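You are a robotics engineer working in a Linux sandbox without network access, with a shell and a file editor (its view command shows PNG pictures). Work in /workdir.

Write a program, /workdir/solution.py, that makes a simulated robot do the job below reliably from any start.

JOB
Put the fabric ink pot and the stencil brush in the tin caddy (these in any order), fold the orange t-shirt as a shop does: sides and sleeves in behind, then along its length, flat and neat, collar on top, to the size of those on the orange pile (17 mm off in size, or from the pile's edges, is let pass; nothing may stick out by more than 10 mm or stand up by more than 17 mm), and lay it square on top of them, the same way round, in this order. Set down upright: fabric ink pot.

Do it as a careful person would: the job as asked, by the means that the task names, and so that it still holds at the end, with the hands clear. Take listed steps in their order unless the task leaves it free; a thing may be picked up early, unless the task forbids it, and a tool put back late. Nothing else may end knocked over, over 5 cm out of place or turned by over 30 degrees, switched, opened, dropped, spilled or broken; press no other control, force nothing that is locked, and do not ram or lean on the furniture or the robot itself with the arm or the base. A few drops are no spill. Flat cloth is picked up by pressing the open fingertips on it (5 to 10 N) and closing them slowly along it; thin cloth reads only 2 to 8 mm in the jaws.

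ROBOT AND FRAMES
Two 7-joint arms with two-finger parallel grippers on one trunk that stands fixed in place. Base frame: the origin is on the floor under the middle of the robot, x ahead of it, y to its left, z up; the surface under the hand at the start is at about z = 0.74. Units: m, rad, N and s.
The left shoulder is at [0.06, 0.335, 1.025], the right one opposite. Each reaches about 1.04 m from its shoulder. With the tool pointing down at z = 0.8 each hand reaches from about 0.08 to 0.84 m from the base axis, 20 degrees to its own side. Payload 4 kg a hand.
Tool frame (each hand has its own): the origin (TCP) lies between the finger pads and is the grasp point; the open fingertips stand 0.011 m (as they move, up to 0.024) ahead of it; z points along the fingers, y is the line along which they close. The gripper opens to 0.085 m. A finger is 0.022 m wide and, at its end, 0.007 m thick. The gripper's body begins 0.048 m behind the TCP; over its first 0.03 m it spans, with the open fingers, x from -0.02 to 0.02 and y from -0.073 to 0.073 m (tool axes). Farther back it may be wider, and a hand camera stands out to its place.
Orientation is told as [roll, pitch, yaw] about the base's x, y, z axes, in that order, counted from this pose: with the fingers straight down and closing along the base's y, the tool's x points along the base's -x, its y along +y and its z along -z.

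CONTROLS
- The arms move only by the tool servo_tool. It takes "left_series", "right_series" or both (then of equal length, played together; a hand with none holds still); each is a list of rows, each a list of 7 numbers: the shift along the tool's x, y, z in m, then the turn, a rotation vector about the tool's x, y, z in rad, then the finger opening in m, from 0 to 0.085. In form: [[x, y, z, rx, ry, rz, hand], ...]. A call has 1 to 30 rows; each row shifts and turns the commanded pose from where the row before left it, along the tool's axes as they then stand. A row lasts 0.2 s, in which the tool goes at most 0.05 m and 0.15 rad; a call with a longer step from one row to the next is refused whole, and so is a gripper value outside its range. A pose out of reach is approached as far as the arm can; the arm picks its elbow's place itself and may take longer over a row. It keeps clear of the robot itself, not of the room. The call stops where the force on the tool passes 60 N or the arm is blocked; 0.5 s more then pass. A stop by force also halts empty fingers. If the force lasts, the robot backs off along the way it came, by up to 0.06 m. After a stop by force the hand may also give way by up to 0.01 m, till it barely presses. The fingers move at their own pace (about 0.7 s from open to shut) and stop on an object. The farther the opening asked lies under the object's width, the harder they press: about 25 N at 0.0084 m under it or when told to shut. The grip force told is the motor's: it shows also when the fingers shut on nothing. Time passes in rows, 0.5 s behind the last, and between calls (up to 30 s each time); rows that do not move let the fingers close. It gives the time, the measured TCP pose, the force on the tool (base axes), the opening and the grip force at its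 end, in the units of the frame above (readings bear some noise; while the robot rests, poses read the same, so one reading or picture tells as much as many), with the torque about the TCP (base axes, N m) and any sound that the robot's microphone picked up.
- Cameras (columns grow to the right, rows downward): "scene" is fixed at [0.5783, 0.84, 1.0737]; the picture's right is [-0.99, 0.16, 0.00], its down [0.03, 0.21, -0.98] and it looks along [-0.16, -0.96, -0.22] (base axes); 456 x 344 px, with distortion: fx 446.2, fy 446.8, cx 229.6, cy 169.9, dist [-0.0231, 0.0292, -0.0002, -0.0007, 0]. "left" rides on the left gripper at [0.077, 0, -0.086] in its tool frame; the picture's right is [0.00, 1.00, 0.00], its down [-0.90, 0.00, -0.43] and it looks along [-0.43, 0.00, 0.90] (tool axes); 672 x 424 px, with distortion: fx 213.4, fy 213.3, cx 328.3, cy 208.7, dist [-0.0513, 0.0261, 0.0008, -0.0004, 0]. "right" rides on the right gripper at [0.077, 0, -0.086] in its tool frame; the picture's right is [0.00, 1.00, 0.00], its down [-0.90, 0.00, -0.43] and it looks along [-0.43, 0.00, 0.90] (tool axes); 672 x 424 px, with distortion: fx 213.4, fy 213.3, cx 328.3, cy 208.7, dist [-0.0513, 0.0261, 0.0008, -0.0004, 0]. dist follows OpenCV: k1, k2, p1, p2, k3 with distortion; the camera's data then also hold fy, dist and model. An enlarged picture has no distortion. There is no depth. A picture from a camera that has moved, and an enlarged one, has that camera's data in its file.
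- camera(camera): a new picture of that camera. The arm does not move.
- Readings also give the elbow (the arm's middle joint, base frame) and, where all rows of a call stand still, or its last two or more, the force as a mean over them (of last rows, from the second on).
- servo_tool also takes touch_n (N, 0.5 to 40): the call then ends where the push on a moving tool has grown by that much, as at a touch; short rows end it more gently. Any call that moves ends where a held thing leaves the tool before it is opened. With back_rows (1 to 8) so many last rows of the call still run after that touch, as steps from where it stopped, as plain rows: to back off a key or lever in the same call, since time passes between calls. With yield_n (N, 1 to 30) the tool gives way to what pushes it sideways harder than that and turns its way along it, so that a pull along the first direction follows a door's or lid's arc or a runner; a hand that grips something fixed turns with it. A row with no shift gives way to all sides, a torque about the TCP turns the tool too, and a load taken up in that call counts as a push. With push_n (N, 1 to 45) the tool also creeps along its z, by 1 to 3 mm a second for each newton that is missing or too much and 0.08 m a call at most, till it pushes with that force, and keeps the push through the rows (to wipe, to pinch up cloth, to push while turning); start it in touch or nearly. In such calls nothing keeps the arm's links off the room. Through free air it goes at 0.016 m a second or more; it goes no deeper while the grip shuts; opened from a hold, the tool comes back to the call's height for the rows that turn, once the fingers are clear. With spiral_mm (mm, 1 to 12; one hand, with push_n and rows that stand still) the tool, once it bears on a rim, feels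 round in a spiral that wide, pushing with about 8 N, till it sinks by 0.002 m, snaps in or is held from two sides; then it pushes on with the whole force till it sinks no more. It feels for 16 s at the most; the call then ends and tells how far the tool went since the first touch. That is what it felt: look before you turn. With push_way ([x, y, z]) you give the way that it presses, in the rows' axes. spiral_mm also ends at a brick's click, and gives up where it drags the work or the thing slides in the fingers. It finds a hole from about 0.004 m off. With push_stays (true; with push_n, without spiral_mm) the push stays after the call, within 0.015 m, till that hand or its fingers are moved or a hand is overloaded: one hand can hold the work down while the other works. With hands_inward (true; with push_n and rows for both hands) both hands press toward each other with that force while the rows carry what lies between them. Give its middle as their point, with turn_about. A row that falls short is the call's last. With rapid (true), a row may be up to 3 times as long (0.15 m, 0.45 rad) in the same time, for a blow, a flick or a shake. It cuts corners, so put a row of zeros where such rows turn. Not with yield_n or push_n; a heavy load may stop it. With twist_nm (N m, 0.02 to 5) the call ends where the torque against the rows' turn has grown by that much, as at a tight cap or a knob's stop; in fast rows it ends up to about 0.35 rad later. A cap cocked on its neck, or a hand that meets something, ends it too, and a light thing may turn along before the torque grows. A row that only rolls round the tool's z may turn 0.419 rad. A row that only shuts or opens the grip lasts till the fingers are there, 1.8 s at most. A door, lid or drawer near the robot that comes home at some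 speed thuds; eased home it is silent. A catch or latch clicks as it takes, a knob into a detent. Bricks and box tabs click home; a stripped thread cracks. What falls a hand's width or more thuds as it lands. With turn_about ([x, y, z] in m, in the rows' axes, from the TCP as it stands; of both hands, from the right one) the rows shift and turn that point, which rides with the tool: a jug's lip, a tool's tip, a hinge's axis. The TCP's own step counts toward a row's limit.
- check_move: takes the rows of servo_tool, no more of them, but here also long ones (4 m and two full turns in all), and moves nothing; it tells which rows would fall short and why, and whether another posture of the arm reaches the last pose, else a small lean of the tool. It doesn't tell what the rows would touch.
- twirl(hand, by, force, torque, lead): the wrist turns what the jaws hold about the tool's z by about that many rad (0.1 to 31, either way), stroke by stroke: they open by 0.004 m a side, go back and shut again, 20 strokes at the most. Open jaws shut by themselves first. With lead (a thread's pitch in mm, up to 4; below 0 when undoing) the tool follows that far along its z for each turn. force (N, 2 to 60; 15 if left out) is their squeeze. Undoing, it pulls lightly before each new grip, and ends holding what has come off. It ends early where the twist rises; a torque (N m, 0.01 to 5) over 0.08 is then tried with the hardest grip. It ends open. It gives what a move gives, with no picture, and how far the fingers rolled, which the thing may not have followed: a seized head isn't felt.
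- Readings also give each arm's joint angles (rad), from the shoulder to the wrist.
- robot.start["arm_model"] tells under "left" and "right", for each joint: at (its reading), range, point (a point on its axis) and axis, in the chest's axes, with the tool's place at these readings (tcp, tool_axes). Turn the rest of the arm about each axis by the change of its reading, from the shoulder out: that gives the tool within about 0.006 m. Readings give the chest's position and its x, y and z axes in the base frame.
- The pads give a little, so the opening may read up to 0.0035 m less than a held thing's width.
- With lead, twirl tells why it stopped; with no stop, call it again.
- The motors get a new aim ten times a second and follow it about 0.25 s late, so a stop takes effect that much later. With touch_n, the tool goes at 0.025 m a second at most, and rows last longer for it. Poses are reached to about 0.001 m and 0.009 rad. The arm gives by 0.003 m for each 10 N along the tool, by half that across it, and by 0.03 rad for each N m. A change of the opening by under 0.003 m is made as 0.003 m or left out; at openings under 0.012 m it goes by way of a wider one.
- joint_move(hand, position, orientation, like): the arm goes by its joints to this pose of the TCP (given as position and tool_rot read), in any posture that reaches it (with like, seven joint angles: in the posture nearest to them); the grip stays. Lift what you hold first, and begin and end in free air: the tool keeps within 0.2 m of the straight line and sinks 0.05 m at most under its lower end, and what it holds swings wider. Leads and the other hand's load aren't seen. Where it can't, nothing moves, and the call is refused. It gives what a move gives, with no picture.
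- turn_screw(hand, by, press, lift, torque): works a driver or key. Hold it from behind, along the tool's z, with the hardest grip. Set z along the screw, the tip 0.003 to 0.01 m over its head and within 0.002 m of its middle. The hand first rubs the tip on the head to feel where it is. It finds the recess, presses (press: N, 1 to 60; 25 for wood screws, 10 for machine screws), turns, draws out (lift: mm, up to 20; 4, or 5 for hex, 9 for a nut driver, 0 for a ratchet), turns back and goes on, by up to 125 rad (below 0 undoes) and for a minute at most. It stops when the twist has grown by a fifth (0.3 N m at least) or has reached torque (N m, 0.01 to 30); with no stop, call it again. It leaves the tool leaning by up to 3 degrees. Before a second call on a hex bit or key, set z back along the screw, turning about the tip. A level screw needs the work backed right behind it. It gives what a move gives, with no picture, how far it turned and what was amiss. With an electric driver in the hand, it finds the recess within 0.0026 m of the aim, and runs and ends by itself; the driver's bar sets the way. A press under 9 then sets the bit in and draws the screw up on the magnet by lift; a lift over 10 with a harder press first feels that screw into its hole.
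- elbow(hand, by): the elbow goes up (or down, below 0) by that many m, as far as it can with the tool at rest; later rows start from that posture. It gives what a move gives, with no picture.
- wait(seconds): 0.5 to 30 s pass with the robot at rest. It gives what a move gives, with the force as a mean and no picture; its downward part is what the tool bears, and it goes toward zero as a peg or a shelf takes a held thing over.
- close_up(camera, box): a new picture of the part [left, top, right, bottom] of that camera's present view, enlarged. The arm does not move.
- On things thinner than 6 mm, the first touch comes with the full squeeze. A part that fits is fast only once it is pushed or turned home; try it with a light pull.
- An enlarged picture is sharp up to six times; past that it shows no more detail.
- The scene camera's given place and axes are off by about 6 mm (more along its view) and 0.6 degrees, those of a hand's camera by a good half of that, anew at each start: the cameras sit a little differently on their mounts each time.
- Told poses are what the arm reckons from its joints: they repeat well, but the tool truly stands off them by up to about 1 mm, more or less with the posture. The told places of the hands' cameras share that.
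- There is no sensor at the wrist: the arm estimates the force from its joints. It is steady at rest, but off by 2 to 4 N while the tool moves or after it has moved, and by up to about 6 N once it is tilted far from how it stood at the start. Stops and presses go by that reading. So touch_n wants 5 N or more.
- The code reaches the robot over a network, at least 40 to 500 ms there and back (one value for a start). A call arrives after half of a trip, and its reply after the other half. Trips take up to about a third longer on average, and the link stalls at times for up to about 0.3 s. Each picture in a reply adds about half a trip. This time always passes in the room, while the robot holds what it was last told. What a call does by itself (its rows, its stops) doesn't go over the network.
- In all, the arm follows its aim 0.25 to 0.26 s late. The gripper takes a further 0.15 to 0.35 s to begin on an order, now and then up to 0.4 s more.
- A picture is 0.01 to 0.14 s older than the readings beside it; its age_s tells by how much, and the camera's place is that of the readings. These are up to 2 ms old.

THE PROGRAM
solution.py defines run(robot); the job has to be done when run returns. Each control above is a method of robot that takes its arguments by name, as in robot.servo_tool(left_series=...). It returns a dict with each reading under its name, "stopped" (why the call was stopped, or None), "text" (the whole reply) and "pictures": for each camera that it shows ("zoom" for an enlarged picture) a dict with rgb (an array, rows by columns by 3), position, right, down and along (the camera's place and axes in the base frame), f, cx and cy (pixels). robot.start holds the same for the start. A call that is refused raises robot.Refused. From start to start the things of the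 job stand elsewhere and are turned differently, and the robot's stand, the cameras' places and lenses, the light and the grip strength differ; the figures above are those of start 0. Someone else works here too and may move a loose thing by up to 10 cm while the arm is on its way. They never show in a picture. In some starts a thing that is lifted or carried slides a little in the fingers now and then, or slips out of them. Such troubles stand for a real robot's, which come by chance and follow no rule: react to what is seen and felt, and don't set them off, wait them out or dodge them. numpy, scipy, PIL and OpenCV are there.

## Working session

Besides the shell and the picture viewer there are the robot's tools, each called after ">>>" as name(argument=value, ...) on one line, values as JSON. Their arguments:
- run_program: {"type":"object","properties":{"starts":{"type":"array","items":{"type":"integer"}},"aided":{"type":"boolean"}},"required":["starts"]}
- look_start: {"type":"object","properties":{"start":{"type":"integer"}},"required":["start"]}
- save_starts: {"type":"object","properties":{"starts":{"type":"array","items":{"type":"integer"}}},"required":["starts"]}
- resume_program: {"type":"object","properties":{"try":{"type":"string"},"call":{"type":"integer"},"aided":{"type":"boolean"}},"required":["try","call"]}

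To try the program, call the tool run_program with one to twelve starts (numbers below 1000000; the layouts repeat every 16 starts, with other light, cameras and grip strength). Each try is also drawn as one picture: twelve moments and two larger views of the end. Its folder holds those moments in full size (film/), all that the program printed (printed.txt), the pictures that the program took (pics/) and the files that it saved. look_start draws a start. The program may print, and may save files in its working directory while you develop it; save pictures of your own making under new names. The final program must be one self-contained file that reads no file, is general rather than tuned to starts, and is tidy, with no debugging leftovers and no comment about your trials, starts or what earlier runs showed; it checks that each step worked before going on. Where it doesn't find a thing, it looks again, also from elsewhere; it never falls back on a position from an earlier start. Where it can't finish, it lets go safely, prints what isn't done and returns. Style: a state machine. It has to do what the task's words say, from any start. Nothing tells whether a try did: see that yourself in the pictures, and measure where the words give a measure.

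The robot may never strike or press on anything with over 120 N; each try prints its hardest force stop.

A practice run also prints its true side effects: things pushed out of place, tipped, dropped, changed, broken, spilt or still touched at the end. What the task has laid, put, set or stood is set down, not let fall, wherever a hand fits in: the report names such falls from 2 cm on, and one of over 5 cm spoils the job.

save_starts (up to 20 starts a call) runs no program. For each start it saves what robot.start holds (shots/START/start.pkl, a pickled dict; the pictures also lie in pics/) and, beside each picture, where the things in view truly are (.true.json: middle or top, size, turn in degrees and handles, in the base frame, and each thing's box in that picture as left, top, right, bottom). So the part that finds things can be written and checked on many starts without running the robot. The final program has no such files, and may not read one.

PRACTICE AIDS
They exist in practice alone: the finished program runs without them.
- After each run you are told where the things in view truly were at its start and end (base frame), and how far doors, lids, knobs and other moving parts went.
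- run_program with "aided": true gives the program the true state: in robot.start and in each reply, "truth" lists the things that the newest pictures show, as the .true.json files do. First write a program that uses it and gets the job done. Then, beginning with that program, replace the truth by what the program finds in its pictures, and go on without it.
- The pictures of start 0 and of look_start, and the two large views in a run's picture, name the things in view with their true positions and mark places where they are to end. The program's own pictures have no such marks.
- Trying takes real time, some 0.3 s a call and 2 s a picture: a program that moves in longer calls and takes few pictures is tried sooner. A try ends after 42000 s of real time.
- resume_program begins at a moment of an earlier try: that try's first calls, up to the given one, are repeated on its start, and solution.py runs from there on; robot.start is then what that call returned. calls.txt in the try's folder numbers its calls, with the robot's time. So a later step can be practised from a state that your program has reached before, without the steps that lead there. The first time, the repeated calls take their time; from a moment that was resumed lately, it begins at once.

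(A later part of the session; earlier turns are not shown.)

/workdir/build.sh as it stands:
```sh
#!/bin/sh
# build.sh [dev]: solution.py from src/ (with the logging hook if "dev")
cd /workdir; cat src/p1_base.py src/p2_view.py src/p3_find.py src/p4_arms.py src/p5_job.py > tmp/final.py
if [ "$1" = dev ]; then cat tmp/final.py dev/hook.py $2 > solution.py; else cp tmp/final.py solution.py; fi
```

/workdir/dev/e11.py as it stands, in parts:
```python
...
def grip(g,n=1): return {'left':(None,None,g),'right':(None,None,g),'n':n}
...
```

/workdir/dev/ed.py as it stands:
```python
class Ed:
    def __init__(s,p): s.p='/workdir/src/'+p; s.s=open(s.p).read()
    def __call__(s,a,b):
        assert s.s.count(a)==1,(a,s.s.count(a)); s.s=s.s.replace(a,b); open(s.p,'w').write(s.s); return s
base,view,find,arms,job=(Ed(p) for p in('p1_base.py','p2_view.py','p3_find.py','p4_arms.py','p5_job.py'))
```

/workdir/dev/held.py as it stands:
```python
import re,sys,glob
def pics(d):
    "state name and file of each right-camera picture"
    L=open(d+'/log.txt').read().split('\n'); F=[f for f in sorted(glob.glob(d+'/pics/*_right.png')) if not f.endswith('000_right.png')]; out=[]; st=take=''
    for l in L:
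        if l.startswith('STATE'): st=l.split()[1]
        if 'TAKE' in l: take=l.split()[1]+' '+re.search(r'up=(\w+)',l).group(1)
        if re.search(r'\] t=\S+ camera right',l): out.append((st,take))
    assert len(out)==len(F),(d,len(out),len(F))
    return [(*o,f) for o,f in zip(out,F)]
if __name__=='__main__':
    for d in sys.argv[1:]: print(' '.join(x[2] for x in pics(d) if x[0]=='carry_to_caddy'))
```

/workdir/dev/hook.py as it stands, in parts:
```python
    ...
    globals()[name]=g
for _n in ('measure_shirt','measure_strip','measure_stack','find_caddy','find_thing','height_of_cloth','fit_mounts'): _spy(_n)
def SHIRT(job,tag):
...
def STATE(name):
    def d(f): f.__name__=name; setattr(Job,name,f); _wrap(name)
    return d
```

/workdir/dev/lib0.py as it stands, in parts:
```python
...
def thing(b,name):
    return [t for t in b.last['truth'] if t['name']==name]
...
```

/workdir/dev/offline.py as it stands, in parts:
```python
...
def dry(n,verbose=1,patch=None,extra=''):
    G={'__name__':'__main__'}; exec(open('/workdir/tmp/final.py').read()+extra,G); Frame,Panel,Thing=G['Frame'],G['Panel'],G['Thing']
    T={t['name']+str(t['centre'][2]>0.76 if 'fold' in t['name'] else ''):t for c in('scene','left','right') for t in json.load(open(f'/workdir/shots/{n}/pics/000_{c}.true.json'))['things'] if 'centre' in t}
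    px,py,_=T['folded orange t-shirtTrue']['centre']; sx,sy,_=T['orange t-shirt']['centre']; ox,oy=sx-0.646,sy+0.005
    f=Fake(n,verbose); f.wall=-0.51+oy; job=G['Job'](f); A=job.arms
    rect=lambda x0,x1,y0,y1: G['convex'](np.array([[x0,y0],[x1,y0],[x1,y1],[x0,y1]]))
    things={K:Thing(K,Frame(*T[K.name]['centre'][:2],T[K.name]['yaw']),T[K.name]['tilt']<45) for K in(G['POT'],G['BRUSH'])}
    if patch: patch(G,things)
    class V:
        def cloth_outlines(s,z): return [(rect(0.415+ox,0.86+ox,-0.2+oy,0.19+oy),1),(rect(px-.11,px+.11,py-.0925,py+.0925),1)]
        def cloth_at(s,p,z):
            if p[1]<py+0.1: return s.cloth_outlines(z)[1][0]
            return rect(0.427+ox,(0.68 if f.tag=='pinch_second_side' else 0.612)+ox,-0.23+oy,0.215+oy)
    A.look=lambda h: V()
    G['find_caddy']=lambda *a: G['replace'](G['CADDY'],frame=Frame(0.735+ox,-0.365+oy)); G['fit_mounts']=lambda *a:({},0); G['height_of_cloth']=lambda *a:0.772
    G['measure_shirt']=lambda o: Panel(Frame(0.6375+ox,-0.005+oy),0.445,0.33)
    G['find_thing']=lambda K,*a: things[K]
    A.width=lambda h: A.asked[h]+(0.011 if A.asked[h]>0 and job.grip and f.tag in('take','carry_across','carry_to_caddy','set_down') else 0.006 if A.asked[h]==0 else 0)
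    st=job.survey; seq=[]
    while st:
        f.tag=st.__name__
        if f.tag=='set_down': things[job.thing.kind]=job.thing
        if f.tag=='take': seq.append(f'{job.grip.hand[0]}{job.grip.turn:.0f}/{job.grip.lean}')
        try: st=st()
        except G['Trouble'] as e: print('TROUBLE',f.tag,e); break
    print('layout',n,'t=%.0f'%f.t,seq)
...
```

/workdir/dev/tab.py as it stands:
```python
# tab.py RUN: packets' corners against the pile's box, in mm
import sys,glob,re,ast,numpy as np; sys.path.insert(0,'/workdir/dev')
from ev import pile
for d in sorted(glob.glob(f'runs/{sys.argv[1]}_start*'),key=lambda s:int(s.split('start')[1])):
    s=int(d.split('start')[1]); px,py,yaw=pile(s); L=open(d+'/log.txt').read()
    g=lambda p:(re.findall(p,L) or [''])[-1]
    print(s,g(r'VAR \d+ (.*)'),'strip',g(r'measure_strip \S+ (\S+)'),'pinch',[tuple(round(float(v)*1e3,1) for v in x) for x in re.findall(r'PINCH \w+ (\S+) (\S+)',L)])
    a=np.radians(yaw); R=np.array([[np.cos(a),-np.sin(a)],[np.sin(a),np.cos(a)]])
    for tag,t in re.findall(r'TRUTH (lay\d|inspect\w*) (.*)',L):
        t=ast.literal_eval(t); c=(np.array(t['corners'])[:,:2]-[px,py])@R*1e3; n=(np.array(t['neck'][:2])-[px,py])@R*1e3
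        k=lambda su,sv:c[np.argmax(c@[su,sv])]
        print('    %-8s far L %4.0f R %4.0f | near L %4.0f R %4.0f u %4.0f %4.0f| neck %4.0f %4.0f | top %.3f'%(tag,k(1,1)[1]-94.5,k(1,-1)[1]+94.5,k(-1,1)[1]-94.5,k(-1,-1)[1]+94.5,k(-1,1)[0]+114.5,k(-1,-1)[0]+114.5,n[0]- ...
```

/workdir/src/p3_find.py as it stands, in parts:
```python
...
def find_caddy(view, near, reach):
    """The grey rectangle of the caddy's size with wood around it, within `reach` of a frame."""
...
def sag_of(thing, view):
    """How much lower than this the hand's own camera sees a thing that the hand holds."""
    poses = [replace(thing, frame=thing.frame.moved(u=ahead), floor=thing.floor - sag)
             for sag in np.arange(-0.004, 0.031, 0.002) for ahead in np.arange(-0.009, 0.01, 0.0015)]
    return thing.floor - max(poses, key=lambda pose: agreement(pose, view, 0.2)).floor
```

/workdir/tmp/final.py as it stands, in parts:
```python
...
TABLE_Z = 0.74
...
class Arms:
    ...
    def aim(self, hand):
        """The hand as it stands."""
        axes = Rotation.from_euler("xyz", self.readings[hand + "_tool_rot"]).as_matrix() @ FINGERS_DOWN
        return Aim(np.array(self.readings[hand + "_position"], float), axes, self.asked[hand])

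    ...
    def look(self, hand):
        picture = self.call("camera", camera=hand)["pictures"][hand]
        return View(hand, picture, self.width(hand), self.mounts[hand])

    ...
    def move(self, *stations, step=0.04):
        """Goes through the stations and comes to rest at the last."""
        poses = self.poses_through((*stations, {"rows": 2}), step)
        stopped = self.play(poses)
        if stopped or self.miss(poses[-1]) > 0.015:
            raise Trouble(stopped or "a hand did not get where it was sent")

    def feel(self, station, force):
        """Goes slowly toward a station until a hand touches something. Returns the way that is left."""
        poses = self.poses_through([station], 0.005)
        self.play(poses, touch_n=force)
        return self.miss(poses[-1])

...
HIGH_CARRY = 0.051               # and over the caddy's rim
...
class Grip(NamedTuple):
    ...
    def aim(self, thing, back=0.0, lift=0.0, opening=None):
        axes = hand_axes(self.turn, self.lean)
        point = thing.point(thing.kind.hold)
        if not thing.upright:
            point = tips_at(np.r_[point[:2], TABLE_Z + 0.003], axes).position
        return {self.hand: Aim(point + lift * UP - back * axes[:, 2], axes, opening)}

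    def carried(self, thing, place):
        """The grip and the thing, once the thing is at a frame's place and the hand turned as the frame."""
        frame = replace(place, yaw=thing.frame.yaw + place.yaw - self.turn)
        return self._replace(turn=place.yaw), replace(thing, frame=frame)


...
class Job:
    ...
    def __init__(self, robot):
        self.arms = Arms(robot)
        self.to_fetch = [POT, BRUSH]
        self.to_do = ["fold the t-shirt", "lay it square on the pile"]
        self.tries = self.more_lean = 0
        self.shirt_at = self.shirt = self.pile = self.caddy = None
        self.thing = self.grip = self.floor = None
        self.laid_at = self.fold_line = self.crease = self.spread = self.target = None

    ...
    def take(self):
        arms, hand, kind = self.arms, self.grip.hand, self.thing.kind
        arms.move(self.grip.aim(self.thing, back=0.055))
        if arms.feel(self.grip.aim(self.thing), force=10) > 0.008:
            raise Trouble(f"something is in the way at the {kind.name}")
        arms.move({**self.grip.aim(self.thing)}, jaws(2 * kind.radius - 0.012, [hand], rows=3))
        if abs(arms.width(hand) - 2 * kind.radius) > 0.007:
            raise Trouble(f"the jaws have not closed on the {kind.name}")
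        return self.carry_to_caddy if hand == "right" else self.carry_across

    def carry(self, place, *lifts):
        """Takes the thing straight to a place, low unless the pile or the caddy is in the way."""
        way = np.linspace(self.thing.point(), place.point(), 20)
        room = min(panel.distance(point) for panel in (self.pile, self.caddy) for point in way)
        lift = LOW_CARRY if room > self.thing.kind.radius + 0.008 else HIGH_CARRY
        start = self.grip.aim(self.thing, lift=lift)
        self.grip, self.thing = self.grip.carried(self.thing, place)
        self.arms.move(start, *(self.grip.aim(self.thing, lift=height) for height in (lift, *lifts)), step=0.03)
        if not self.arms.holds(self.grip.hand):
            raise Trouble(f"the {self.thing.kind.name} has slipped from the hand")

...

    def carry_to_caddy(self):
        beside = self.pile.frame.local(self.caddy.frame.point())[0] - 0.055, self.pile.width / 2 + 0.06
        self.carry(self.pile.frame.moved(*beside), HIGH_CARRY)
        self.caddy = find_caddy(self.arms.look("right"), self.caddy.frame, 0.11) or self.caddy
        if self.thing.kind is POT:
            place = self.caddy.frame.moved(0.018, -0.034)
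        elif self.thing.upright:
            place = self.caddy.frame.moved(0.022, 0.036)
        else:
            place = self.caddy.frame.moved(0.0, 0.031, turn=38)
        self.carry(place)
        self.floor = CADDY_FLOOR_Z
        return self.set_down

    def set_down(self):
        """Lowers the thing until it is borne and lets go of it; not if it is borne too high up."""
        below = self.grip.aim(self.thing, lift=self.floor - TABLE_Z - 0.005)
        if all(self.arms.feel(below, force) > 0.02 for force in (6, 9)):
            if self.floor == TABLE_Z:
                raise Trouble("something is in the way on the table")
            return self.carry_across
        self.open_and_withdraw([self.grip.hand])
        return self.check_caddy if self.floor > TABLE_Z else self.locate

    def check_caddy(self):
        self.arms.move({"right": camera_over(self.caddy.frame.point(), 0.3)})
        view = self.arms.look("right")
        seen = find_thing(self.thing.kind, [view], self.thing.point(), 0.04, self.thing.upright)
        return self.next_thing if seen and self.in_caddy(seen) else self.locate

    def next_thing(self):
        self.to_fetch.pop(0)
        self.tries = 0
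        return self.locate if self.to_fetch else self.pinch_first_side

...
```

```bash
cd /workdir; python3 - <<'E'
import re,glob
for d in '016_start26 015_start1 016_start17 016_start2 019_start2 022_start6 022_start0 022_start1'.split():
    L=open(f'runs/{d}/log.txt').read()
    print(d,[(m[0],m[1][:24],m[2]) for m in re.findall(r'TAKE (\w+)(?:(?!TAKE).)*?STATE set_down.*?touch_n\': \d+\} ([^\n]*)\n\s+[rl] \[\s*\S+\s+\S+\s+(\S+?)\s*\]',L,re.S)])
E
```

```text
016_start26 [('fabric', 'stopped in row 9 (right ', '0.7919'), ('stencil', 'stopped in row 10 (right', '0.8036')]
015_start1 [('fabric', 'stopped in row 10 (right', '0.7823'), ('stencil', 'stopped in row 10 (right', '0.8042')]
016_start17 [('fabric', 'stopped in row 10 (right', '0.7825'), ('stencil', 'stopped in row 10 (right', '0.8031')]
016_start2 [('fabric', 'stopped in row 9 (right ', '0.783'), ('stencil', 'stopped in row 10 (right', '0.8033')]
019_start2 [('fabric', 'stopped in row 10 (right', '0.7826'), ('stencil', 'stopped in row 10 (right', '0.8028')]
022_start6 [('fabric', 'stopped in row 11 (right', '0.7826'), ('stencil', 'stopped in row 11 (right', '0.8038')]
022_start0 [('fabric', 'stopped in row 11 (right', '0.7818'), ('stencil', 'stopped in row 11 (right', '0.8036')]
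022_start1 [('fabric', 'stopped in row 11 (right', '0.7831'), ('stencil', 'stopped in row 11 (right', '0.8032')]
```

```bash
cd /workdir; PYTHONPATH=dev python3 - <<'E'
from ed import *
job('''        self.thing = self.grip = self.floor = None
''','''        self.thing = self.grip = self.floor = self.sag = None
''')
job('''        return self.carry_to_caddy if hand == "right" else self.carry_across
''','''        self.sag = 0.0
        return self.carry_to_caddy if hand == "right" else self.carry_across
''')
job('''        start = self.grip.aim(self.thing, lift=lift)
        self.grip, self.thing = self.grip.carried(self.thing, place)
        self.arms.move(start, *(self.grip.aim(self.thing, lift=height) for height in (lift, *lifts)), step=0.03)
''','''        start = self.grip.aim(self.thing, lift=lift + self.sag)
        self.grip, self.thing = self.grip.carried(self.thing, place)
        self.arms.move(start, *(self.grip.aim(self.thing, lift=height + self.sag) for height in (lift, *lifts)), step=0.03)
''')
job('''    def carry_to_caddy(self):
''','''    def carry_to_caddy(self):
        """Looks at the caddy and the held thing from beside it; what has slid far is set down and taken anew."""
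''')
job('''        self.caddy = find_caddy(self.arms.look("right"), self.caddy.frame, 0.11) or self.caddy
''','''        view = self.arms.look("right")
        self.caddy = find_caddy(view, self.caddy.frame, 0.11) or self.caddy
        if self.thing.upright:
            held = replace(self.thing, frame=replace(self.thing.frame, yaw=self.grip.turn), floor=TABLE_Z + HIGH_CARRY)
            self.sag = max(0.0, sag_of(held, view) - 0.004)
            if self.sag > 0.011:
                return self.carry_across
''')
job('''        if all(self.arms.feel(below, force) > 0.02 for force in (6, 9)):''','''        if all(self.arms.feel(below, force) > 0.018 + self.sag for force in (6, 9)):''')
E
sed -i "s/'find_thing','height_of_cloth'/'find_thing','sag_of','height_of_cloth'/" dev/hook.py
sed -i "s/    G\['find_thing'\]=lambda K,\*a: things\[K\]/    G['find_thing']=lambda K,*a: things[K]; G['sag_of']=lambda *a: 0.0/" dev/offline.py
./build.sh dev dev/x7.py; python3 dev/offline.py 3 | tail -1; python3 -c "import solution"
```

```text
layout 3 t=258 ['r90/15', 'l-47/15', 'r-25/15']
```

>>> run_program(starts=[0,1,2,3,4,5,6,7,9,10,11,13], aided=true)

```text
start 0: the program ran to its end; ended at 279 s after 102 calls; force stops 0; side effects: none; picture: runs/023_start0/film.png
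truly, at the start (base frame, m): fabric ink pot middle [0.51, -0.214, 0.766], turned -98.0 degrees; tin caddy top [0.735, -0.365, 0.743], turned -90.0 degrees; stencil brush middle [0.545, 0.254, 0.787], turned -113.0 degrees; orange t-shirt middle [0.646, -0.005, 0.742], its own corners (two of the hem, then the upper outer ends) [[0.415, 0.161, 0.742], [0.415, -0.172, 0.742], [0.761, -0.258, 0.743], [0.761, 0.247, 0.743]], the middle of its top edge [0.849, -0.005, 0.742], 100% lying open; folded orange t-shirt middle [0.536, -0.36, 0.771], turned -89.0 degrees; folded orange t-shirt middle [0.535, -0.368, 0.75], turned -91.0 degrees; tin caddy middle [0.735, -0.365, 0.755], turned -90.0 degrees
truly, at the end (base frame, m): fabric ink pot middle [0.757, -0.398, 0.77], turned 172.0 degrees; tin caddy top [0.735, -0.365, 0.743], turned -90.0 degrees; stencil brush middle [0.76, -0.328, 0.791], turned -164.0 degrees; orange t-shirt middle [0.529, -0.356, 0.798], its own corners (two of the hem, then the upper outer ends) [[0.598, -0.315, 0.783], [0.615, -0.405, 0.787], [0.597, -0.324, 0.789], [0.582, -0.386, 0.797]], the middle of its top edge [0.645, -0.339, 0.783], 27% lying open; folded orange t-shirt middle [0.536, -0.36, 0.771], turned -89.0 degrees; folded orange t-shirt middle [0.535, -0.368, 0.75], turned -91.0 degrees; tin caddy middle [0.735, -0.365, 0.755], turned -90.0 degrees
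inspect: the t-shirt stands out over the pile
Not done: lay it square on the pile.

start 1: the program ran to its end; ended at 268 s after 99 calls; force stops 0; side effects: none; picture: runs/023_start1/film.png
truly, at the start (base frame, m): fabric ink pot middle [0.573, -0.209, 0.766], turned -89.0 degrees; tin caddy top [0.735, -0.365, 0.743], turned -90.0 degrees; stencil brush middle [0.595, 0.273, 0.787], turned -57.0 degrees; orange t-shirt middle [0.646, -0.005, 0.742], its own corners (two of the hem, then the upper outer ends) [[0.415, 0.161, 0.742], [0.415, -0.172, 0.742], [0.761, -0.258, 0.743], [0.761, 0.247, 0.743]], the middle of its top edge [0.849, -0.005, 0.742], 100% lying open; folded orange t-shirt middle [0.536, -0.36, 0.771], turned -89.0 degrees; folded orange t-shirt middle [0.535, -0.368, 0.75], turned -91.0 degrees; checked napkin middle [0.607, 0.469, 0.76], its own corners [[0.706, 0.527, 0.741], [0.653, 0.406, 0.741], [0.652, 0.416, 0.756], [0.493, 0.545, 0.741]], 28% lying open; tin caddy middle [0.735, -0.365, 0.755], turned -90.0 degrees
truly, at the end (base frame, m): fabric ink pot middle [0.753, -0.394, 0.77], turned 179.0 degrees; tin caddy top [0.735, -0.365, 0.743], turned -90.0 degrees; stencil brush middle [0.758, -0.325, 0.791], turned -107.0 degrees; orange t-shirt middle [0.524, -0.352, 0.795], its own corners (two of the hem, then the upper outer ends) [[0.601, -0.284, 0.789], [0.611, -0.391, 0.786], [0.579, -0.316, 0.805], [0.582, -0.353, 0.787]], the middle of its top edge [0.641, -0.357, 0.783], 31% lying open; folded orange t-shirt middle [0.536, -0.36, 0.771], turned -89.0 degrees; folded orange t-shirt middle [0.535, -0.368, 0.75], turned -91.0 degrees; tin caddy middle [0.735, -0.365, 0.755], turned -90.0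 degrees
inspect: the t-shirt stands out over the pile
Not done: lay it square on the pile.

start 2: the program ran to its end; ended at 276 s after 101 calls; force stops 0; side effects: none; picture: runs/023_start2/film.png
truly, at the start (base frame, m): fabric ink pot middle [0.564, -0.206, 0.766], turned -87.0 degrees; tin caddy top [0.735, -0.365, 0.743], turned -90.0 degrees; stencil brush middle [0.5, 0.181, 0.787], turned -96.0 degrees; orange t-shirt middle [0.646, -0.005, 0.742], its own corners (two of the hem, then the upper outer ends) [[0.415, 0.162, 0.742], [0.415, -0.171, 0.742], [0.761, -0.257, 0.743], [0.761, 0.247, 0.743]], the middle of its top edge [0.849, -0.005, 0.742], 100% lying open; folded orange t-shirt middle [0.536, -0.36, 0.771], turned -89.0 degrees; folded orange t-shirt middle [0.535, -0.368, 0.75], turned -91.0 degrees; tin caddy middle [0.735, -0.365, 0.755], turned -90.0 degrees
truly, at the end (base frame, m): fabric ink pot middle [0.757, -0.397, 0.77], turned -178.0 degrees; tin caddy top [0.735, -0.365, 0.743], turned -90.0 degrees; stencil brush middle [0.759, -0.328, 0.791], turned -145.0 degrees; orange t-shirt middle [0.52, -0.349, 0.8], its own corners (two of the hem, then the upper outer ends) [[0.61, -0.253, 0.78], [0.584, -0.396, 0.786], [0.586, -0.33, 0.8], [0.584, -0.353, 0.786]], the middle of its top edge [0.618, -0.344, 0.783], 28% lying open; folded orange t-shirt middle [0.536, -0.36, 0.771], turned -89.0 degrees; folded orange t-shirt middle [0.535, -0.368, 0.75], turned -91.0 degrees; tin caddy middle [0.735, -0.365, 0.755], turned -90.0 degrees; checked napkin middle [0.607, 0.469, 0.76], its own corners [[0.706, 0.527, 0.741], [0.652, 0.406, 0.741], [0.652, 0.416, 0.756], [0.493, 0.545, 0.741]], 28%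 lying open
The job is done.

start 3: the program ran to its end; ended at 285 s after 115 calls; force stops 0; side effects: none; picture: runs/023_start3/film.png
truly, at the start (base frame, m): fabric ink pot middle [0.559, -0.208, 0.766], turned -77.0 degrees; tin caddy top [0.735, -0.365, 0.743], turned -90.0 degrees; stencil brush middle [0.562, 0.296, 0.752], turned 133.0 degrees; orange t-shirt middle [0.646, -0.005, 0.742], its own corners (two of the hem, then the upper outer ends) [[0.415, 0.162, 0.742], [0.415, -0.171, 0.742], [0.761, -0.257, 0.743], [0.761, 0.247, 0.743]], the middle of its top edge [0.849, -0.005, 0.742], 100% lying open; folded orange t-shirt middle [0.536, -0.36, 0.771], turned -89.0 degrees; folded orange t-shirt middle [0.535, -0.368, 0.75], turned -91.0 degrees; tin caddy middle [0.735, -0.365, 0.755], turned -90.0 degrees; checked napkin middle [0.607, 0.469, 0.76], its own corners [[0.706, 0.527, 0.741], [0.652, 0.406, 0.741], [0.652, 0.416, 0.756], [0.493, 0.545, 0.741]], 28% lying open
truly, at the end (base frame, m): fabric ink pot middle [0.759, -0.4, 0.77], turned -168.0 degrees; tin caddy top [0.735, -0.365, 0.743], turned -90.0 degrees; stencil brush middle [0.735, -0.331, 0.756], turned -52.0 degrees; orange t-shirt middle [0.525, -0.35, 0.796], its own corners (two of the hem, then the upper outer ends) [[0.595, -0.274, 0.788], [0.606, -0.39, 0.785], [0.582, -0.297, 0.801], [0.579, -0.389, 0.799]], the middle of its top edge [0.641, -0.34, 0.783], 29% lying open; folded orange t-shirt middle [0.536, -0.36, 0.771], turned -89.0 degrees; folded orange t-shirt middle [0.535, -0.368, 0.75], turned -91.0 degrees; tin caddy middle [0.735, -0.365, 0.755], turned -90.0 degrees
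The job is done.

start 4: the program ran to its end; ended at 245 s after 98 calls; force stops 0; side effects: none; picture: runs/023_start4/film.png
truly, at the start (base frame, m): fabric ink pot middle [0.505, -0.214, 0.766], turned -80.0 degrees; tin caddy top [0.735, -0.365, 0.743], turned -90.0 degrees; stencil brush middle [0.465, 0.197, 0.787], turned -119.0 degrees; orange t-shirt middle [0.646, -0.005, 0.742], its own corners (two of the hem, then the upper outer ends) [[0.415, 0.161, 0.742], [0.415, -0.172, 0.742], [0.761, -0.258, 0.743], [0.761, 0.247, 0.743]], the middle of its top edge [0.849, -0.005, 0.742], 100% lying open; folded orange t-shirt middle [0.536, -0.36, 0.771], turned -89.0 degrees; folded orange t-shirt middle [0.535, -0.368, 0.75], turned -91.0 degrees; tin caddy middle [0.735, -0.365, 0.755], turned -90.0 degrees
truly, at the end (base frame, m): fabric ink pot middle [0.755, -0.398, 0.77], turned -172.0 degrees; tin caddy top [0.735, -0.365, 0.743], turned -90.0 degrees; stencil brush middle [0.759, -0.327, 0.791], turned -172.0 degrees; orange t-shirt middle [0.524, -0.356, 0.798], its own corners (two of the hem, then the upper outer ends) [[0.609, -0.306, 0.786], [0.605, -0.382, 0.794], [0.587, -0.331, 0.809], [0.574, -0.358, 0.783]], the middle of its top edge [0.64, -0.36, 0.786], 29% lying open; folded orange t-shirt middle [0.536, -0.36, 0.771], turned -89.0 degrees; folded orange t-shirt middle [0.535, -0.368, 0.75], turned -91.0 degrees; tin caddy middle [0.735, -0.365, 0.755], turned -90.0 degrees
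The job is done.

start 5: the program ran to its end; ended at 249 s after 98 calls; force stops 0; side effects: none; picture: runs/023_start5/film.png
truly, at the start (base frame, m): fabric ink pot middle [0.499, -0.257, 0.766], turned -91.0 degrees; tin caddy top [0.735, -0.415, 0.743], turned -90.0 degrees; stencil brush middle [0.542, 0.18, 0.787], turned -120.0 degrees; orange t-shirt middle [0.646, -0.055, 0.742], its own corners (two of the hem, then the upper outer ends) [[0.415, 0.111, 0.742], [0.415, -0.222, 0.742], [0.761, -0.308, 0.743], [0.761, 0.197, 0.743]], the middle of its top edge [0.849, -0.055, 0.742], 100% lying open; folded orange t-shirt middle [0.536, -0.41, 0.771], turned -89.0 degrees; folded orange t-shirt middle [0.535, -0.418, 0.75], turned -91.0 degrees; tin caddy middle [0.735, -0.415, 0.755], turned -90.0 degrees
truly, at the end (base frame, m): fabric ink pot middle [0.755, -0.446, 0.77], turned 176.0 degrees; tin caddy top [0.735, -0.415, 0.743], turned -90.0 degrees; stencil brush middle [0.762, -0.376, 0.791], turned -168.0 degrees; orange t-shirt middle [0.525, -0.409, 0.799], its own corners (two of the hem, then the upper outer ends) [[0.597, -0.354, 0.786], [0.582, -0.436, 0.797], [0.595, -0.374, 0.8], [0.558, -0.409, 0.788]], the middle of its top edge [0.643, -0.411, 0.8], 30% lying open; folded orange t-shirt middle [0.536, -0.41, 0.771], turned -89.0 degrees; folded orange t-shirt middle [0.535, -0.418, 0.75], turned -91.0 degrees; tin caddy middle [0.735, -0.415, 0.755], turned -90.0 degrees
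The job is done.

start 6: the program ran to its end; ended at 299 s after 102 calls; force stops 0; side effects: none; picture: runs/023_start6/film.png
truly, at the start (base frame, m): fabric ink pot middle [0.48, -0.205, 0.766], turned -82.0 degrees; tin caddy top [0.735, -0.365, 0.743], turned -90.0 degrees; stencil brush middle [0.587, 0.258, 0.787], turned -116.0 degrees; orange t-shirt middle [0.646, -0.005, 0.742], its own corners (two of the hem, then the upper outer ends) [[0.415, 0.162, 0.742], [0.415, -0.171, 0.742], [0.761, -0.257, 0.743], [0.761, 0.247, 0.743]], the middle of its top edge [0.849, -0.005, 0.742], 100% lying open; folded orange t-shirt middle [0.536, -0.36, 0.771], turned -89.0 degrees; folded orange t-shirt middle [0.535, -0.368, 0.75], turned -91.0 degrees; tin caddy middle [0.735, -0.365, 0.755], turned -90.0 degrees; checked napkin middle [0.607, 0.469, 0.76], its own corners [[0.706, 0.527, 0.741], [0.652, 0.406, 0.741], [0.652, 0.416, 0.756], [0.493, 0.545, 0.741]], 28% lying open
truly, at the end (base frame, m): fabric ink pot middle [0.756, -0.398, 0.77], turned -172.0 degrees; tin caddy top [0.735, -0.365, 0.743], turned -90.0 degrees; stencil brush middle [0.758, -0.328, 0.791], turned -165.0 degrees; orange t-shirt middle [0.523, -0.359, 0.796], its own corners (two of the hem, then the upper outer ends) [[0.589, -0.25, 0.77], [0.588, -0.386, 0.796], [0.593, -0.326, 0.788], [0.554, -0.365, 0.797]], the middle of its top edge [0.641, -0.355, 0.783], 32% lying open; folded orange t-shirt middle [0.536, -0.36, 0.771], turned -89.0 degrees; folded orange t-shirt middle [0.535, -0.368, 0.75], turned -91.0 degrees; tin caddy middle [0.735, -0.365, 0.755], turned -90.0 degrees; checked napkin middle [0.607, 0.469, 0.76], its own corners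 [[0.706, 0.527, 0.741], [0.652, 0.406, 0.741], [0.652, 0.416, 0.756], [0.493, 0.545, 0.741]], 28% lying open
inspect: the t-shirt stands out over the pile
Not done: lay it square on the pile.

start 7: the program ran to its end; ended at 254 s after 98 calls; force stops 0; side effects: none; picture: runs/023_start7/film.png
truly, at the start (base frame, m): fabric ink pot middle [0.479, -0.207, 0.766], turned -101.0 degrees; tin caddy top [0.735, -0.365, 0.743], turned -90.0 degrees; stencil brush middle [0.573, 0.186, 0.787], turned -126.0 degrees; orange t-shirt middle [0.646, -0.005, 0.742], its own corners (two of the hem, then the upper outer ends) [[0.415, 0.161, 0.742], [0.415, -0.172, 0.742], [0.761, -0.258, 0.743], [0.761, 0.247, 0.743]], the middle of its top edge [0.849, -0.005, 0.742], 100% lying open; folded orange t-shirt middle [0.536, -0.36, 0.771], turned -89.0 degrees; folded orange t-shirt middle [0.535, -0.368, 0.75], turned -91.0 degrees; tin caddy middle [0.735, -0.365, 0.755], turned -90.0 degrees; checked napkin middle [0.607, 0.469, 0.76], its own corners [[0.706, 0.527, 0.741], [0.653, 0.406, 0.741], [0.652, 0.416, 0.756], [0.493, 0.545, 0.741]], 28% lying open
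truly, at the end (base frame, m): fabric ink pot middle [0.754, -0.395, 0.77], turned 169.0 degrees; tin caddy top [0.735, -0.365, 0.743], turned -90.0 degrees; stencil brush middle [0.759, -0.326, 0.791], turned -171.0 degrees; orange t-shirt middle [0.524, -0.359, 0.797], its own corners (two of the hem, then the upper outer ends) [[0.595, -0.287, 0.791], [0.56, -0.382, 0.803], [0.581, -0.328, 0.798], [0.58, -0.358, 0.785]], the middle of its top edge [0.646, -0.368, 0.783], 32% lying open; folded orange t-shirt middle [0.536, -0.36, 0.771], turned -89.0 degrees; folded orange t-shirt middle [0.535, -0.368, 0.75], turned -91.0 degrees; tin caddy middle [0.735, -0.365, 0.755], turned -90.0 degrees
The job is done.

start 9: the program ran to its end; ended at 280 s after 115 calls; force stops 0; side effects: none; picture: runs/023_start9/film.png
truly, at the start (base frame, m): fabric ink pot middle [0.559, -0.206, 0.766], turned -86.0 degrees; tin caddy top [0.735, -0.365, 0.743], turned -90.0 degrees; stencil brush middle [0.61, 0.287, 0.752], turned -83.0 degrees; orange t-shirt middle [0.646, -0.005, 0.742], its own corners (two of the hem, then the upper outer ends) [[0.415, 0.161, 0.742], [0.415, -0.172, 0.742], [0.761, -0.258, 0.743], [0.761, 0.247, 0.743]], the middle of its top edge [0.849, -0.005, 0.742], 100% lying open; folded orange t-shirt middle [0.536, -0.36, 0.771], turned -89.0 degrees; folded orange t-shirt middle [0.535, -0.368, 0.75], turned -91.0 degrees
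truly, at the end (base frame, m): fabric ink pot middle [0.754, -0.405, 0.77], turned 179.0 degrees; tin caddy top [0.735, -0.365, 0.743], turned -90.0 degrees; stencil brush middle [0.738, -0.333, 0.756], turned -53.0 degrees; orange t-shirt middle [0.527, -0.359, 0.797], its own corners (two of the hem, then the upper outer ends) [[0.606, -0.31, 0.787], [0.613, -0.405, 0.786], [0.592, -0.317, 0.801], [0.567, -0.36, 0.787]], the middle of its top edge [0.649, -0.356, 0.797], 29% lying open; folded orange t-shirt middle [0.536, -0.36, 0.771], turned -89.0 degrees; folded orange t-shirt middle [0.535, -0.368, 0.75], turned -91.0 degrees; tin caddy middle [0.735, -0.365, 0.755], turned -90.0 degrees
The job is done.

start 10: the program ran to its end; ended at 274 s after 98 calls; force stops 0; side effects: none; picture: runs/023_start10/film.png
truly, at the start (base frame, m): fabric ink pot middle [0.493, -0.269, 0.766], turned -91.0 degrees; tin caddy top [0.735, -0.415, 0.743], turned -90.0 degrees; stencil brush middle [0.478, 0.168, 0.787], turned -58.0 degrees; orange t-shirt middle [0.646, -0.055, 0.742], its own corners (two of the hem, then the upper outer ends) [[0.415, 0.112, 0.742], [0.415, -0.221, 0.742], [0.761, -0.307, 0.743], [0.761, 0.197, 0.743]], the middle of its top edge [0.849, -0.055, 0.742], 100% lying open; folded orange t-shirt middle [0.536, -0.41, 0.771], turned -89.0 degrees; folded orange t-shirt middle [0.535, -0.418, 0.75], turned -91.0 degrees; tin caddy middle [0.735, -0.415, 0.755], turned -90.0 degrees
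truly, at the end (base frame, m): fabric ink pot middle [0.756, -0.452, 0.77], turned 178.0 degrees; tin caddy top [0.735, -0.415, 0.743], turned -90.0 degrees; stencil brush middle [0.76, -0.38, 0.791], turned -108.0 degrees; orange t-shirt middle [0.525, -0.404, 0.796], its own corners (two of the hem, then the upper outer ends) [[0.602, -0.348, 0.793], [0.596, -0.439, 0.786], [0.578, -0.354, 0.809], [0.578, -0.415, 0.788]], the middle of its top edge [0.643, -0.405, 0.783], 30% lying open; folded orange t-shirt middle [0.536, -0.41, 0.771], turned -89.0 degrees; folded orange t-shirt middle [0.535, -0.418, 0.75], turned -91.0 degrees; tin caddy middle [0.735, -0.415, 0.755], turned -90.0 degrees; checked napkin middle [0.607, 0.419, 0.76], its own corners [[0.706, 0.477, 0.741], [0.652, 0.356, 0.741], [0.652, 0.366, 0.756], [0.493, 0.495, 0.741]], 28% lying open
The job is done.

start 11: the program ran to its end; ended at 244 s after 98 calls; force stops 0; side effects: none; picture: runs/023_start11/film.png
truly, at the start (base frame, m): fabric ink pot middle [0.54, -0.206, 0.766], turned -71.0 degrees; tin caddy top [0.735, -0.365, 0.743], turned -90.0 degrees; stencil brush middle [0.565, 0.238, 0.787], turned -105.0 degrees; orange t-shirt middle [0.646, -0.005, 0.742], its own corners (two of the hem, then the upper outer ends) [[0.415, 0.161, 0.742], [0.415, -0.172, 0.742], [0.761, -0.258, 0.743], [0.761, 0.247, 0.743]], the middle of its top edge [0.849, -0.005, 0.742], 100% lying open; folded orange t-shirt middle [0.536, -0.36, 0.771], turned -89.0 degrees; folded orange t-shirt middle [0.535, -0.368, 0.75], turned -91.0 degrees; tin caddy middle [0.735, -0.365, 0.755], turned -90.0 degrees; checked napkin middle [0.607, 0.469, 0.76], its own corners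 [[0.706, 0.527, 0.741], [0.653, 0.406, 0.741], [0.652, 0.416, 0.756], [0.493, 0.545, 0.741]], 28% lying open
truly, at the end (base frame, m): fabric ink pot middle [0.753, -0.397, 0.77], turned -162.0 degrees; tin caddy top [0.735, -0.365, 0.743], turned -90.0 degrees; stencil brush middle [0.759, -0.325, 0.791], turned -152.0 degrees; orange t-shirt middle [0.526, -0.354, 0.798], its own corners (two of the hem, then the upper outer ends) [[0.618, -0.284, 0.786], [0.605, -0.37, 0.794], [0.576, -0.307, 0.808], [0.562, -0.354, 0.788]], the middle of its top edge [0.642, -0.358, 0.783], 29% lying open; folded orange t-shirt middle [0.536, -0.36, 0.771], turned -89.0 degrees; folded orange t-shirt middle [0.535, -0.368, 0.75], turned -91.0 degrees; tin caddy middle [0.735, -0.365, 0.755], turned -90.0 degrees
The job is done.

start 13: the program ran to its end; ended at 284 s after 118 calls; force stops 0; side effects: none; picture: runs/023_start13/film.png
truly, at the start (base frame, m): fabric ink pot middle [0.578, -0.208, 0.766], turned -85.0 degrees; tin caddy top [0.785, -0.365, 0.743], turned -90.0 degrees; stencil brush middle [0.535, 0.266, 0.752], turned -17.0 degrees; orange t-shirt middle [0.696, -0.005, 0.742], its own corners (two of the hem, then the upper outer ends) [[0.465, 0.162, 0.742], [0.465, -0.171, 0.742], [0.811, -0.257, 0.743], [0.811, 0.247, 0.743]], the middle of its top edge [0.899, -0.005, 0.742], 100% lying open; folded orange t-shirt middle [0.586, -0.36, 0.771], turned -89.0 degrees; folded orange t-shirt middle [0.585, -0.368, 0.75], turned -91.0 degrees; checked napkin middle [0.657, 0.469, 0.76], its own corners [[0.756, 0.527, 0.741], [0.702, 0.406, 0.741], [0.702, 0.416, 0.756], [0.543, 0.545, 0.741]], 28% lying open
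truly, at the end (base frame, m): fabric ink pot middle [0.805, -0.403, 0.77], turned 179.0 degrees; tin caddy top [0.785, -0.365, 0.743], turned -90.0 degrees; stencil brush middle [0.783, -0.333, 0.756], turned -51.0 degrees; orange t-shirt middle [0.57, -0.363, 0.798], its own corners (two of the hem, then the upper outer ends) [[0.645, -0.314, 0.788], [0.627, -0.376, 0.79], [0.637, -0.321, 0.801], [0.612, -0.362, 0.787]], the middle of its top edge [0.689, -0.353, 0.783], 29% lying open; folded orange t-shirt middle [0.586, -0.36, 0.771], turned -89.0 degrees; folded orange t-shirt middle [0.585, -0.368, 0.75], turned -91.0 degrees; tin caddy middle [0.785, -0.365, 0.755], turned -90.0 degrees
The job is done.
```

```bash
cd /workdir; python3 dev/mem.py 023 | cut -c5-; python3 dev/tab.py 023; python3 dev/ev.py 023
```

```text
 0 strip neck   10 L   77 R  -87 tipL  -85 tipR   55 | pinched neck   26 | final neck   19 L   75 R  -95 tipL  -46 tipR   16 0.0076 0.0076 3 ('T2', 'straight')
 1 strip neck   -1 L   84 R  -84 tipL  -60 tipR   63 | pinched neck  -11 | final neck    1 L  120 R  -93 tipL    5 tipR   42 0.0068 0.0075 1 ('T1', 'left')
 2 strip neck   10 L   77 R  -98 tipL  -69 tipR   45 | pinched neck    8 | final neck   15 L   91 R  -94 tipL   -8 tipR   15 0.0068 0.0048 3 ('T1', 'turn')
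 3 strip neck    7 L   79 R  -85 tipL  -76 tipR   57 | pinched neck    9 | final neck   18 L   93 R  -98 tipL  -48 tipR   44 0.0072 0.0077 1 ('T2', 'straight')
 4 strip neck   -1 L   90 R  -76 tipL  -63 tipR   63 | pinched neck   -6 | final neck   -2 L  107 R  -77 tipL    3 tipR   30 0.0068 0.0084 1 ('T1', 'left')
 5 strip neck   12 L   77 R  -99 tipL  -69 tipR   43 | pinched neck    5 | final neck   -3 L  100 R  -94 tipL    3 tipR   38 0.0064 0.0068 1 ('T1', 'left')
 6 strip neck    6 L   81 R  -96 tipL  -32 tipR   46 | pinched neck   -3 | final neck    3 L  102 R -106 tipL   -8 tipR   30 0.0072 0.0068 3 ('T1', 'straight')
 7 strip neck    3 L   85 R  -87 tipL  -58 tipR   45 | pinched neck  -11 | final neck  -10 L  101 R  -91 tipL   11 tipR   41 0.0073 0.0083 1 ('T1', 'straight')
 9 strip neck   -0 L   87 R  -90 tipL  -63 tipR   57 | pinched neck    9 | final neck    2 L   97 R  -92 tipL   -3 tipR   40 0.0061 0.0067 1 ('T1', 'turn')
10 strip neck    6 L   55 R  -90 tipL  -78 tipR   60 | pinched neck   -5 | final neck    3 L  106 R  -97 tipL   -9 tipR   52 0.0059 0.0072 1 ('T2', 'straight')
11 strip neck    2 L   81 R  -85 tipL  -22 tipR   53 | pinched neck   -6 | final neck    0 L  104 R  -95 tipL    5 tipR   52 0.0068 0.0072 1 ('T1', 'turn')
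13 strip neck    8 L   53 R  -99 tipL  -52 tipR   46 | pinched neck    3 | final neck    5 L   94 R  -99 tipL   -8 tipR   33 0.007 0.0062 3 ('T1', 'straight')
0 ('T2', 'straight') strip 0.4324x0.1691 pinch [(5.8, 3.6), (5.0, 4.7), (7.6, 7.6)]
    inspect  far L   -1 R   18 | near L  -24 R    8 u    2   13| neck   -5   19 | top 0.834
1 ('T1', 'left') strip 0.4305x0.1779 pinch [(4.8, 4.4), (4.8, 4.1), (6.8, 7.5)]
    inspect  far L   26 R    3 | near L   -7 R    2 u    4    6| neck   -9    1 | top 0.821
2 ('T1', 'turn') strip 0.4289x0.1818 pinch [(4.8, 4.1), (5.3, 4.8), (6.8, 4.8)]
    inspect  far L   11 R   15 | near L  -17 R   -1 u   -1    1| neck  -32   15 | top 0.837
3 ('T2', 'straight') strip 0.4372x0.1761 pinch [(3.5, 4.8), (3.5, 4.5), (7.2, 7.7)]
    inspect  far L   17 R   15 | near L  -16 R    5 u   -3   16| neck   -9   18 | top 0.819
4 ('T1', 'left') strip 0.4366x0.1792 pinch [(4.4, 4.0), (5.3, 5.3), (6.8, 8.4)]
    inspect  far L   11 R   16 | near L   -8 R    3 u    8    8| neck  -11   -2 | top 0.822
5 ('T1', 'left') strip 0.4350x0.1784 pinch [(4.0, 4.4), (3.2, 4.0), (6.4, 6.8)]
    inspect  far L    3 R   -2 | near L   -3 R   11 u    6    1| neck   -8   -3 | top 0.828
6 ('T1', 'straight') strip 0.4359x0.1860 pinch [(4.4, 4.8), (4.4, 4.0), (7.2, 6.8)]
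    inspect  far L   11 R   -8 | near L  -13 R    4 u    3    1| neck   -9    3 | top 0.817
7 ('T1', 'straight') strip 0.4305x0.1813 pinch [(6.0, 5.7), (4.7, 4.7), (7.3, 8.3)]
    inspect  far L   -3 R   -6 | near L   -7 R    2 u    7   -3| neck   -5  -10 | top 0.821
9 ('T1', 'turn') strip 0.4364x0.1819 pinch [(5.8, 4.8), (3.5, 4.5), (6.1, 6.7)]
    inspect  far L    5 R    5 | near L   -7 R    4 u    6   10| neck   -1    2 | top 0.826
10 ('T2', 'straight') strip 0.4346x0.1763 pinch [(4.0, 4.3), (4.9, 4.9), (5.9, 7.2)]
    inspect  far L   15 R    1 | near L  -11 R    8 u    2    2| neck   -7    3 | top 0.822
11 ('T1', 'turn') strip 0.4324x0.1827 pinch [(3.2, 4.0), (5.2, 4.8), (6.8, 7.2)]
    inspect  far L   10 R   -0 | near L   -4 R    2 u    9   12| neck   -8    0 | top 0.821
13 ('T1', 'straight') strip 0.4314x0.1827 pinch [(4.3, 4.7), (4.3, 3.9), (7.0, 6.2)]
    inspect  far L    5 R    1 | near L  -17 R   -3 u    1    5| neck  -11    5 | top 0.825
```

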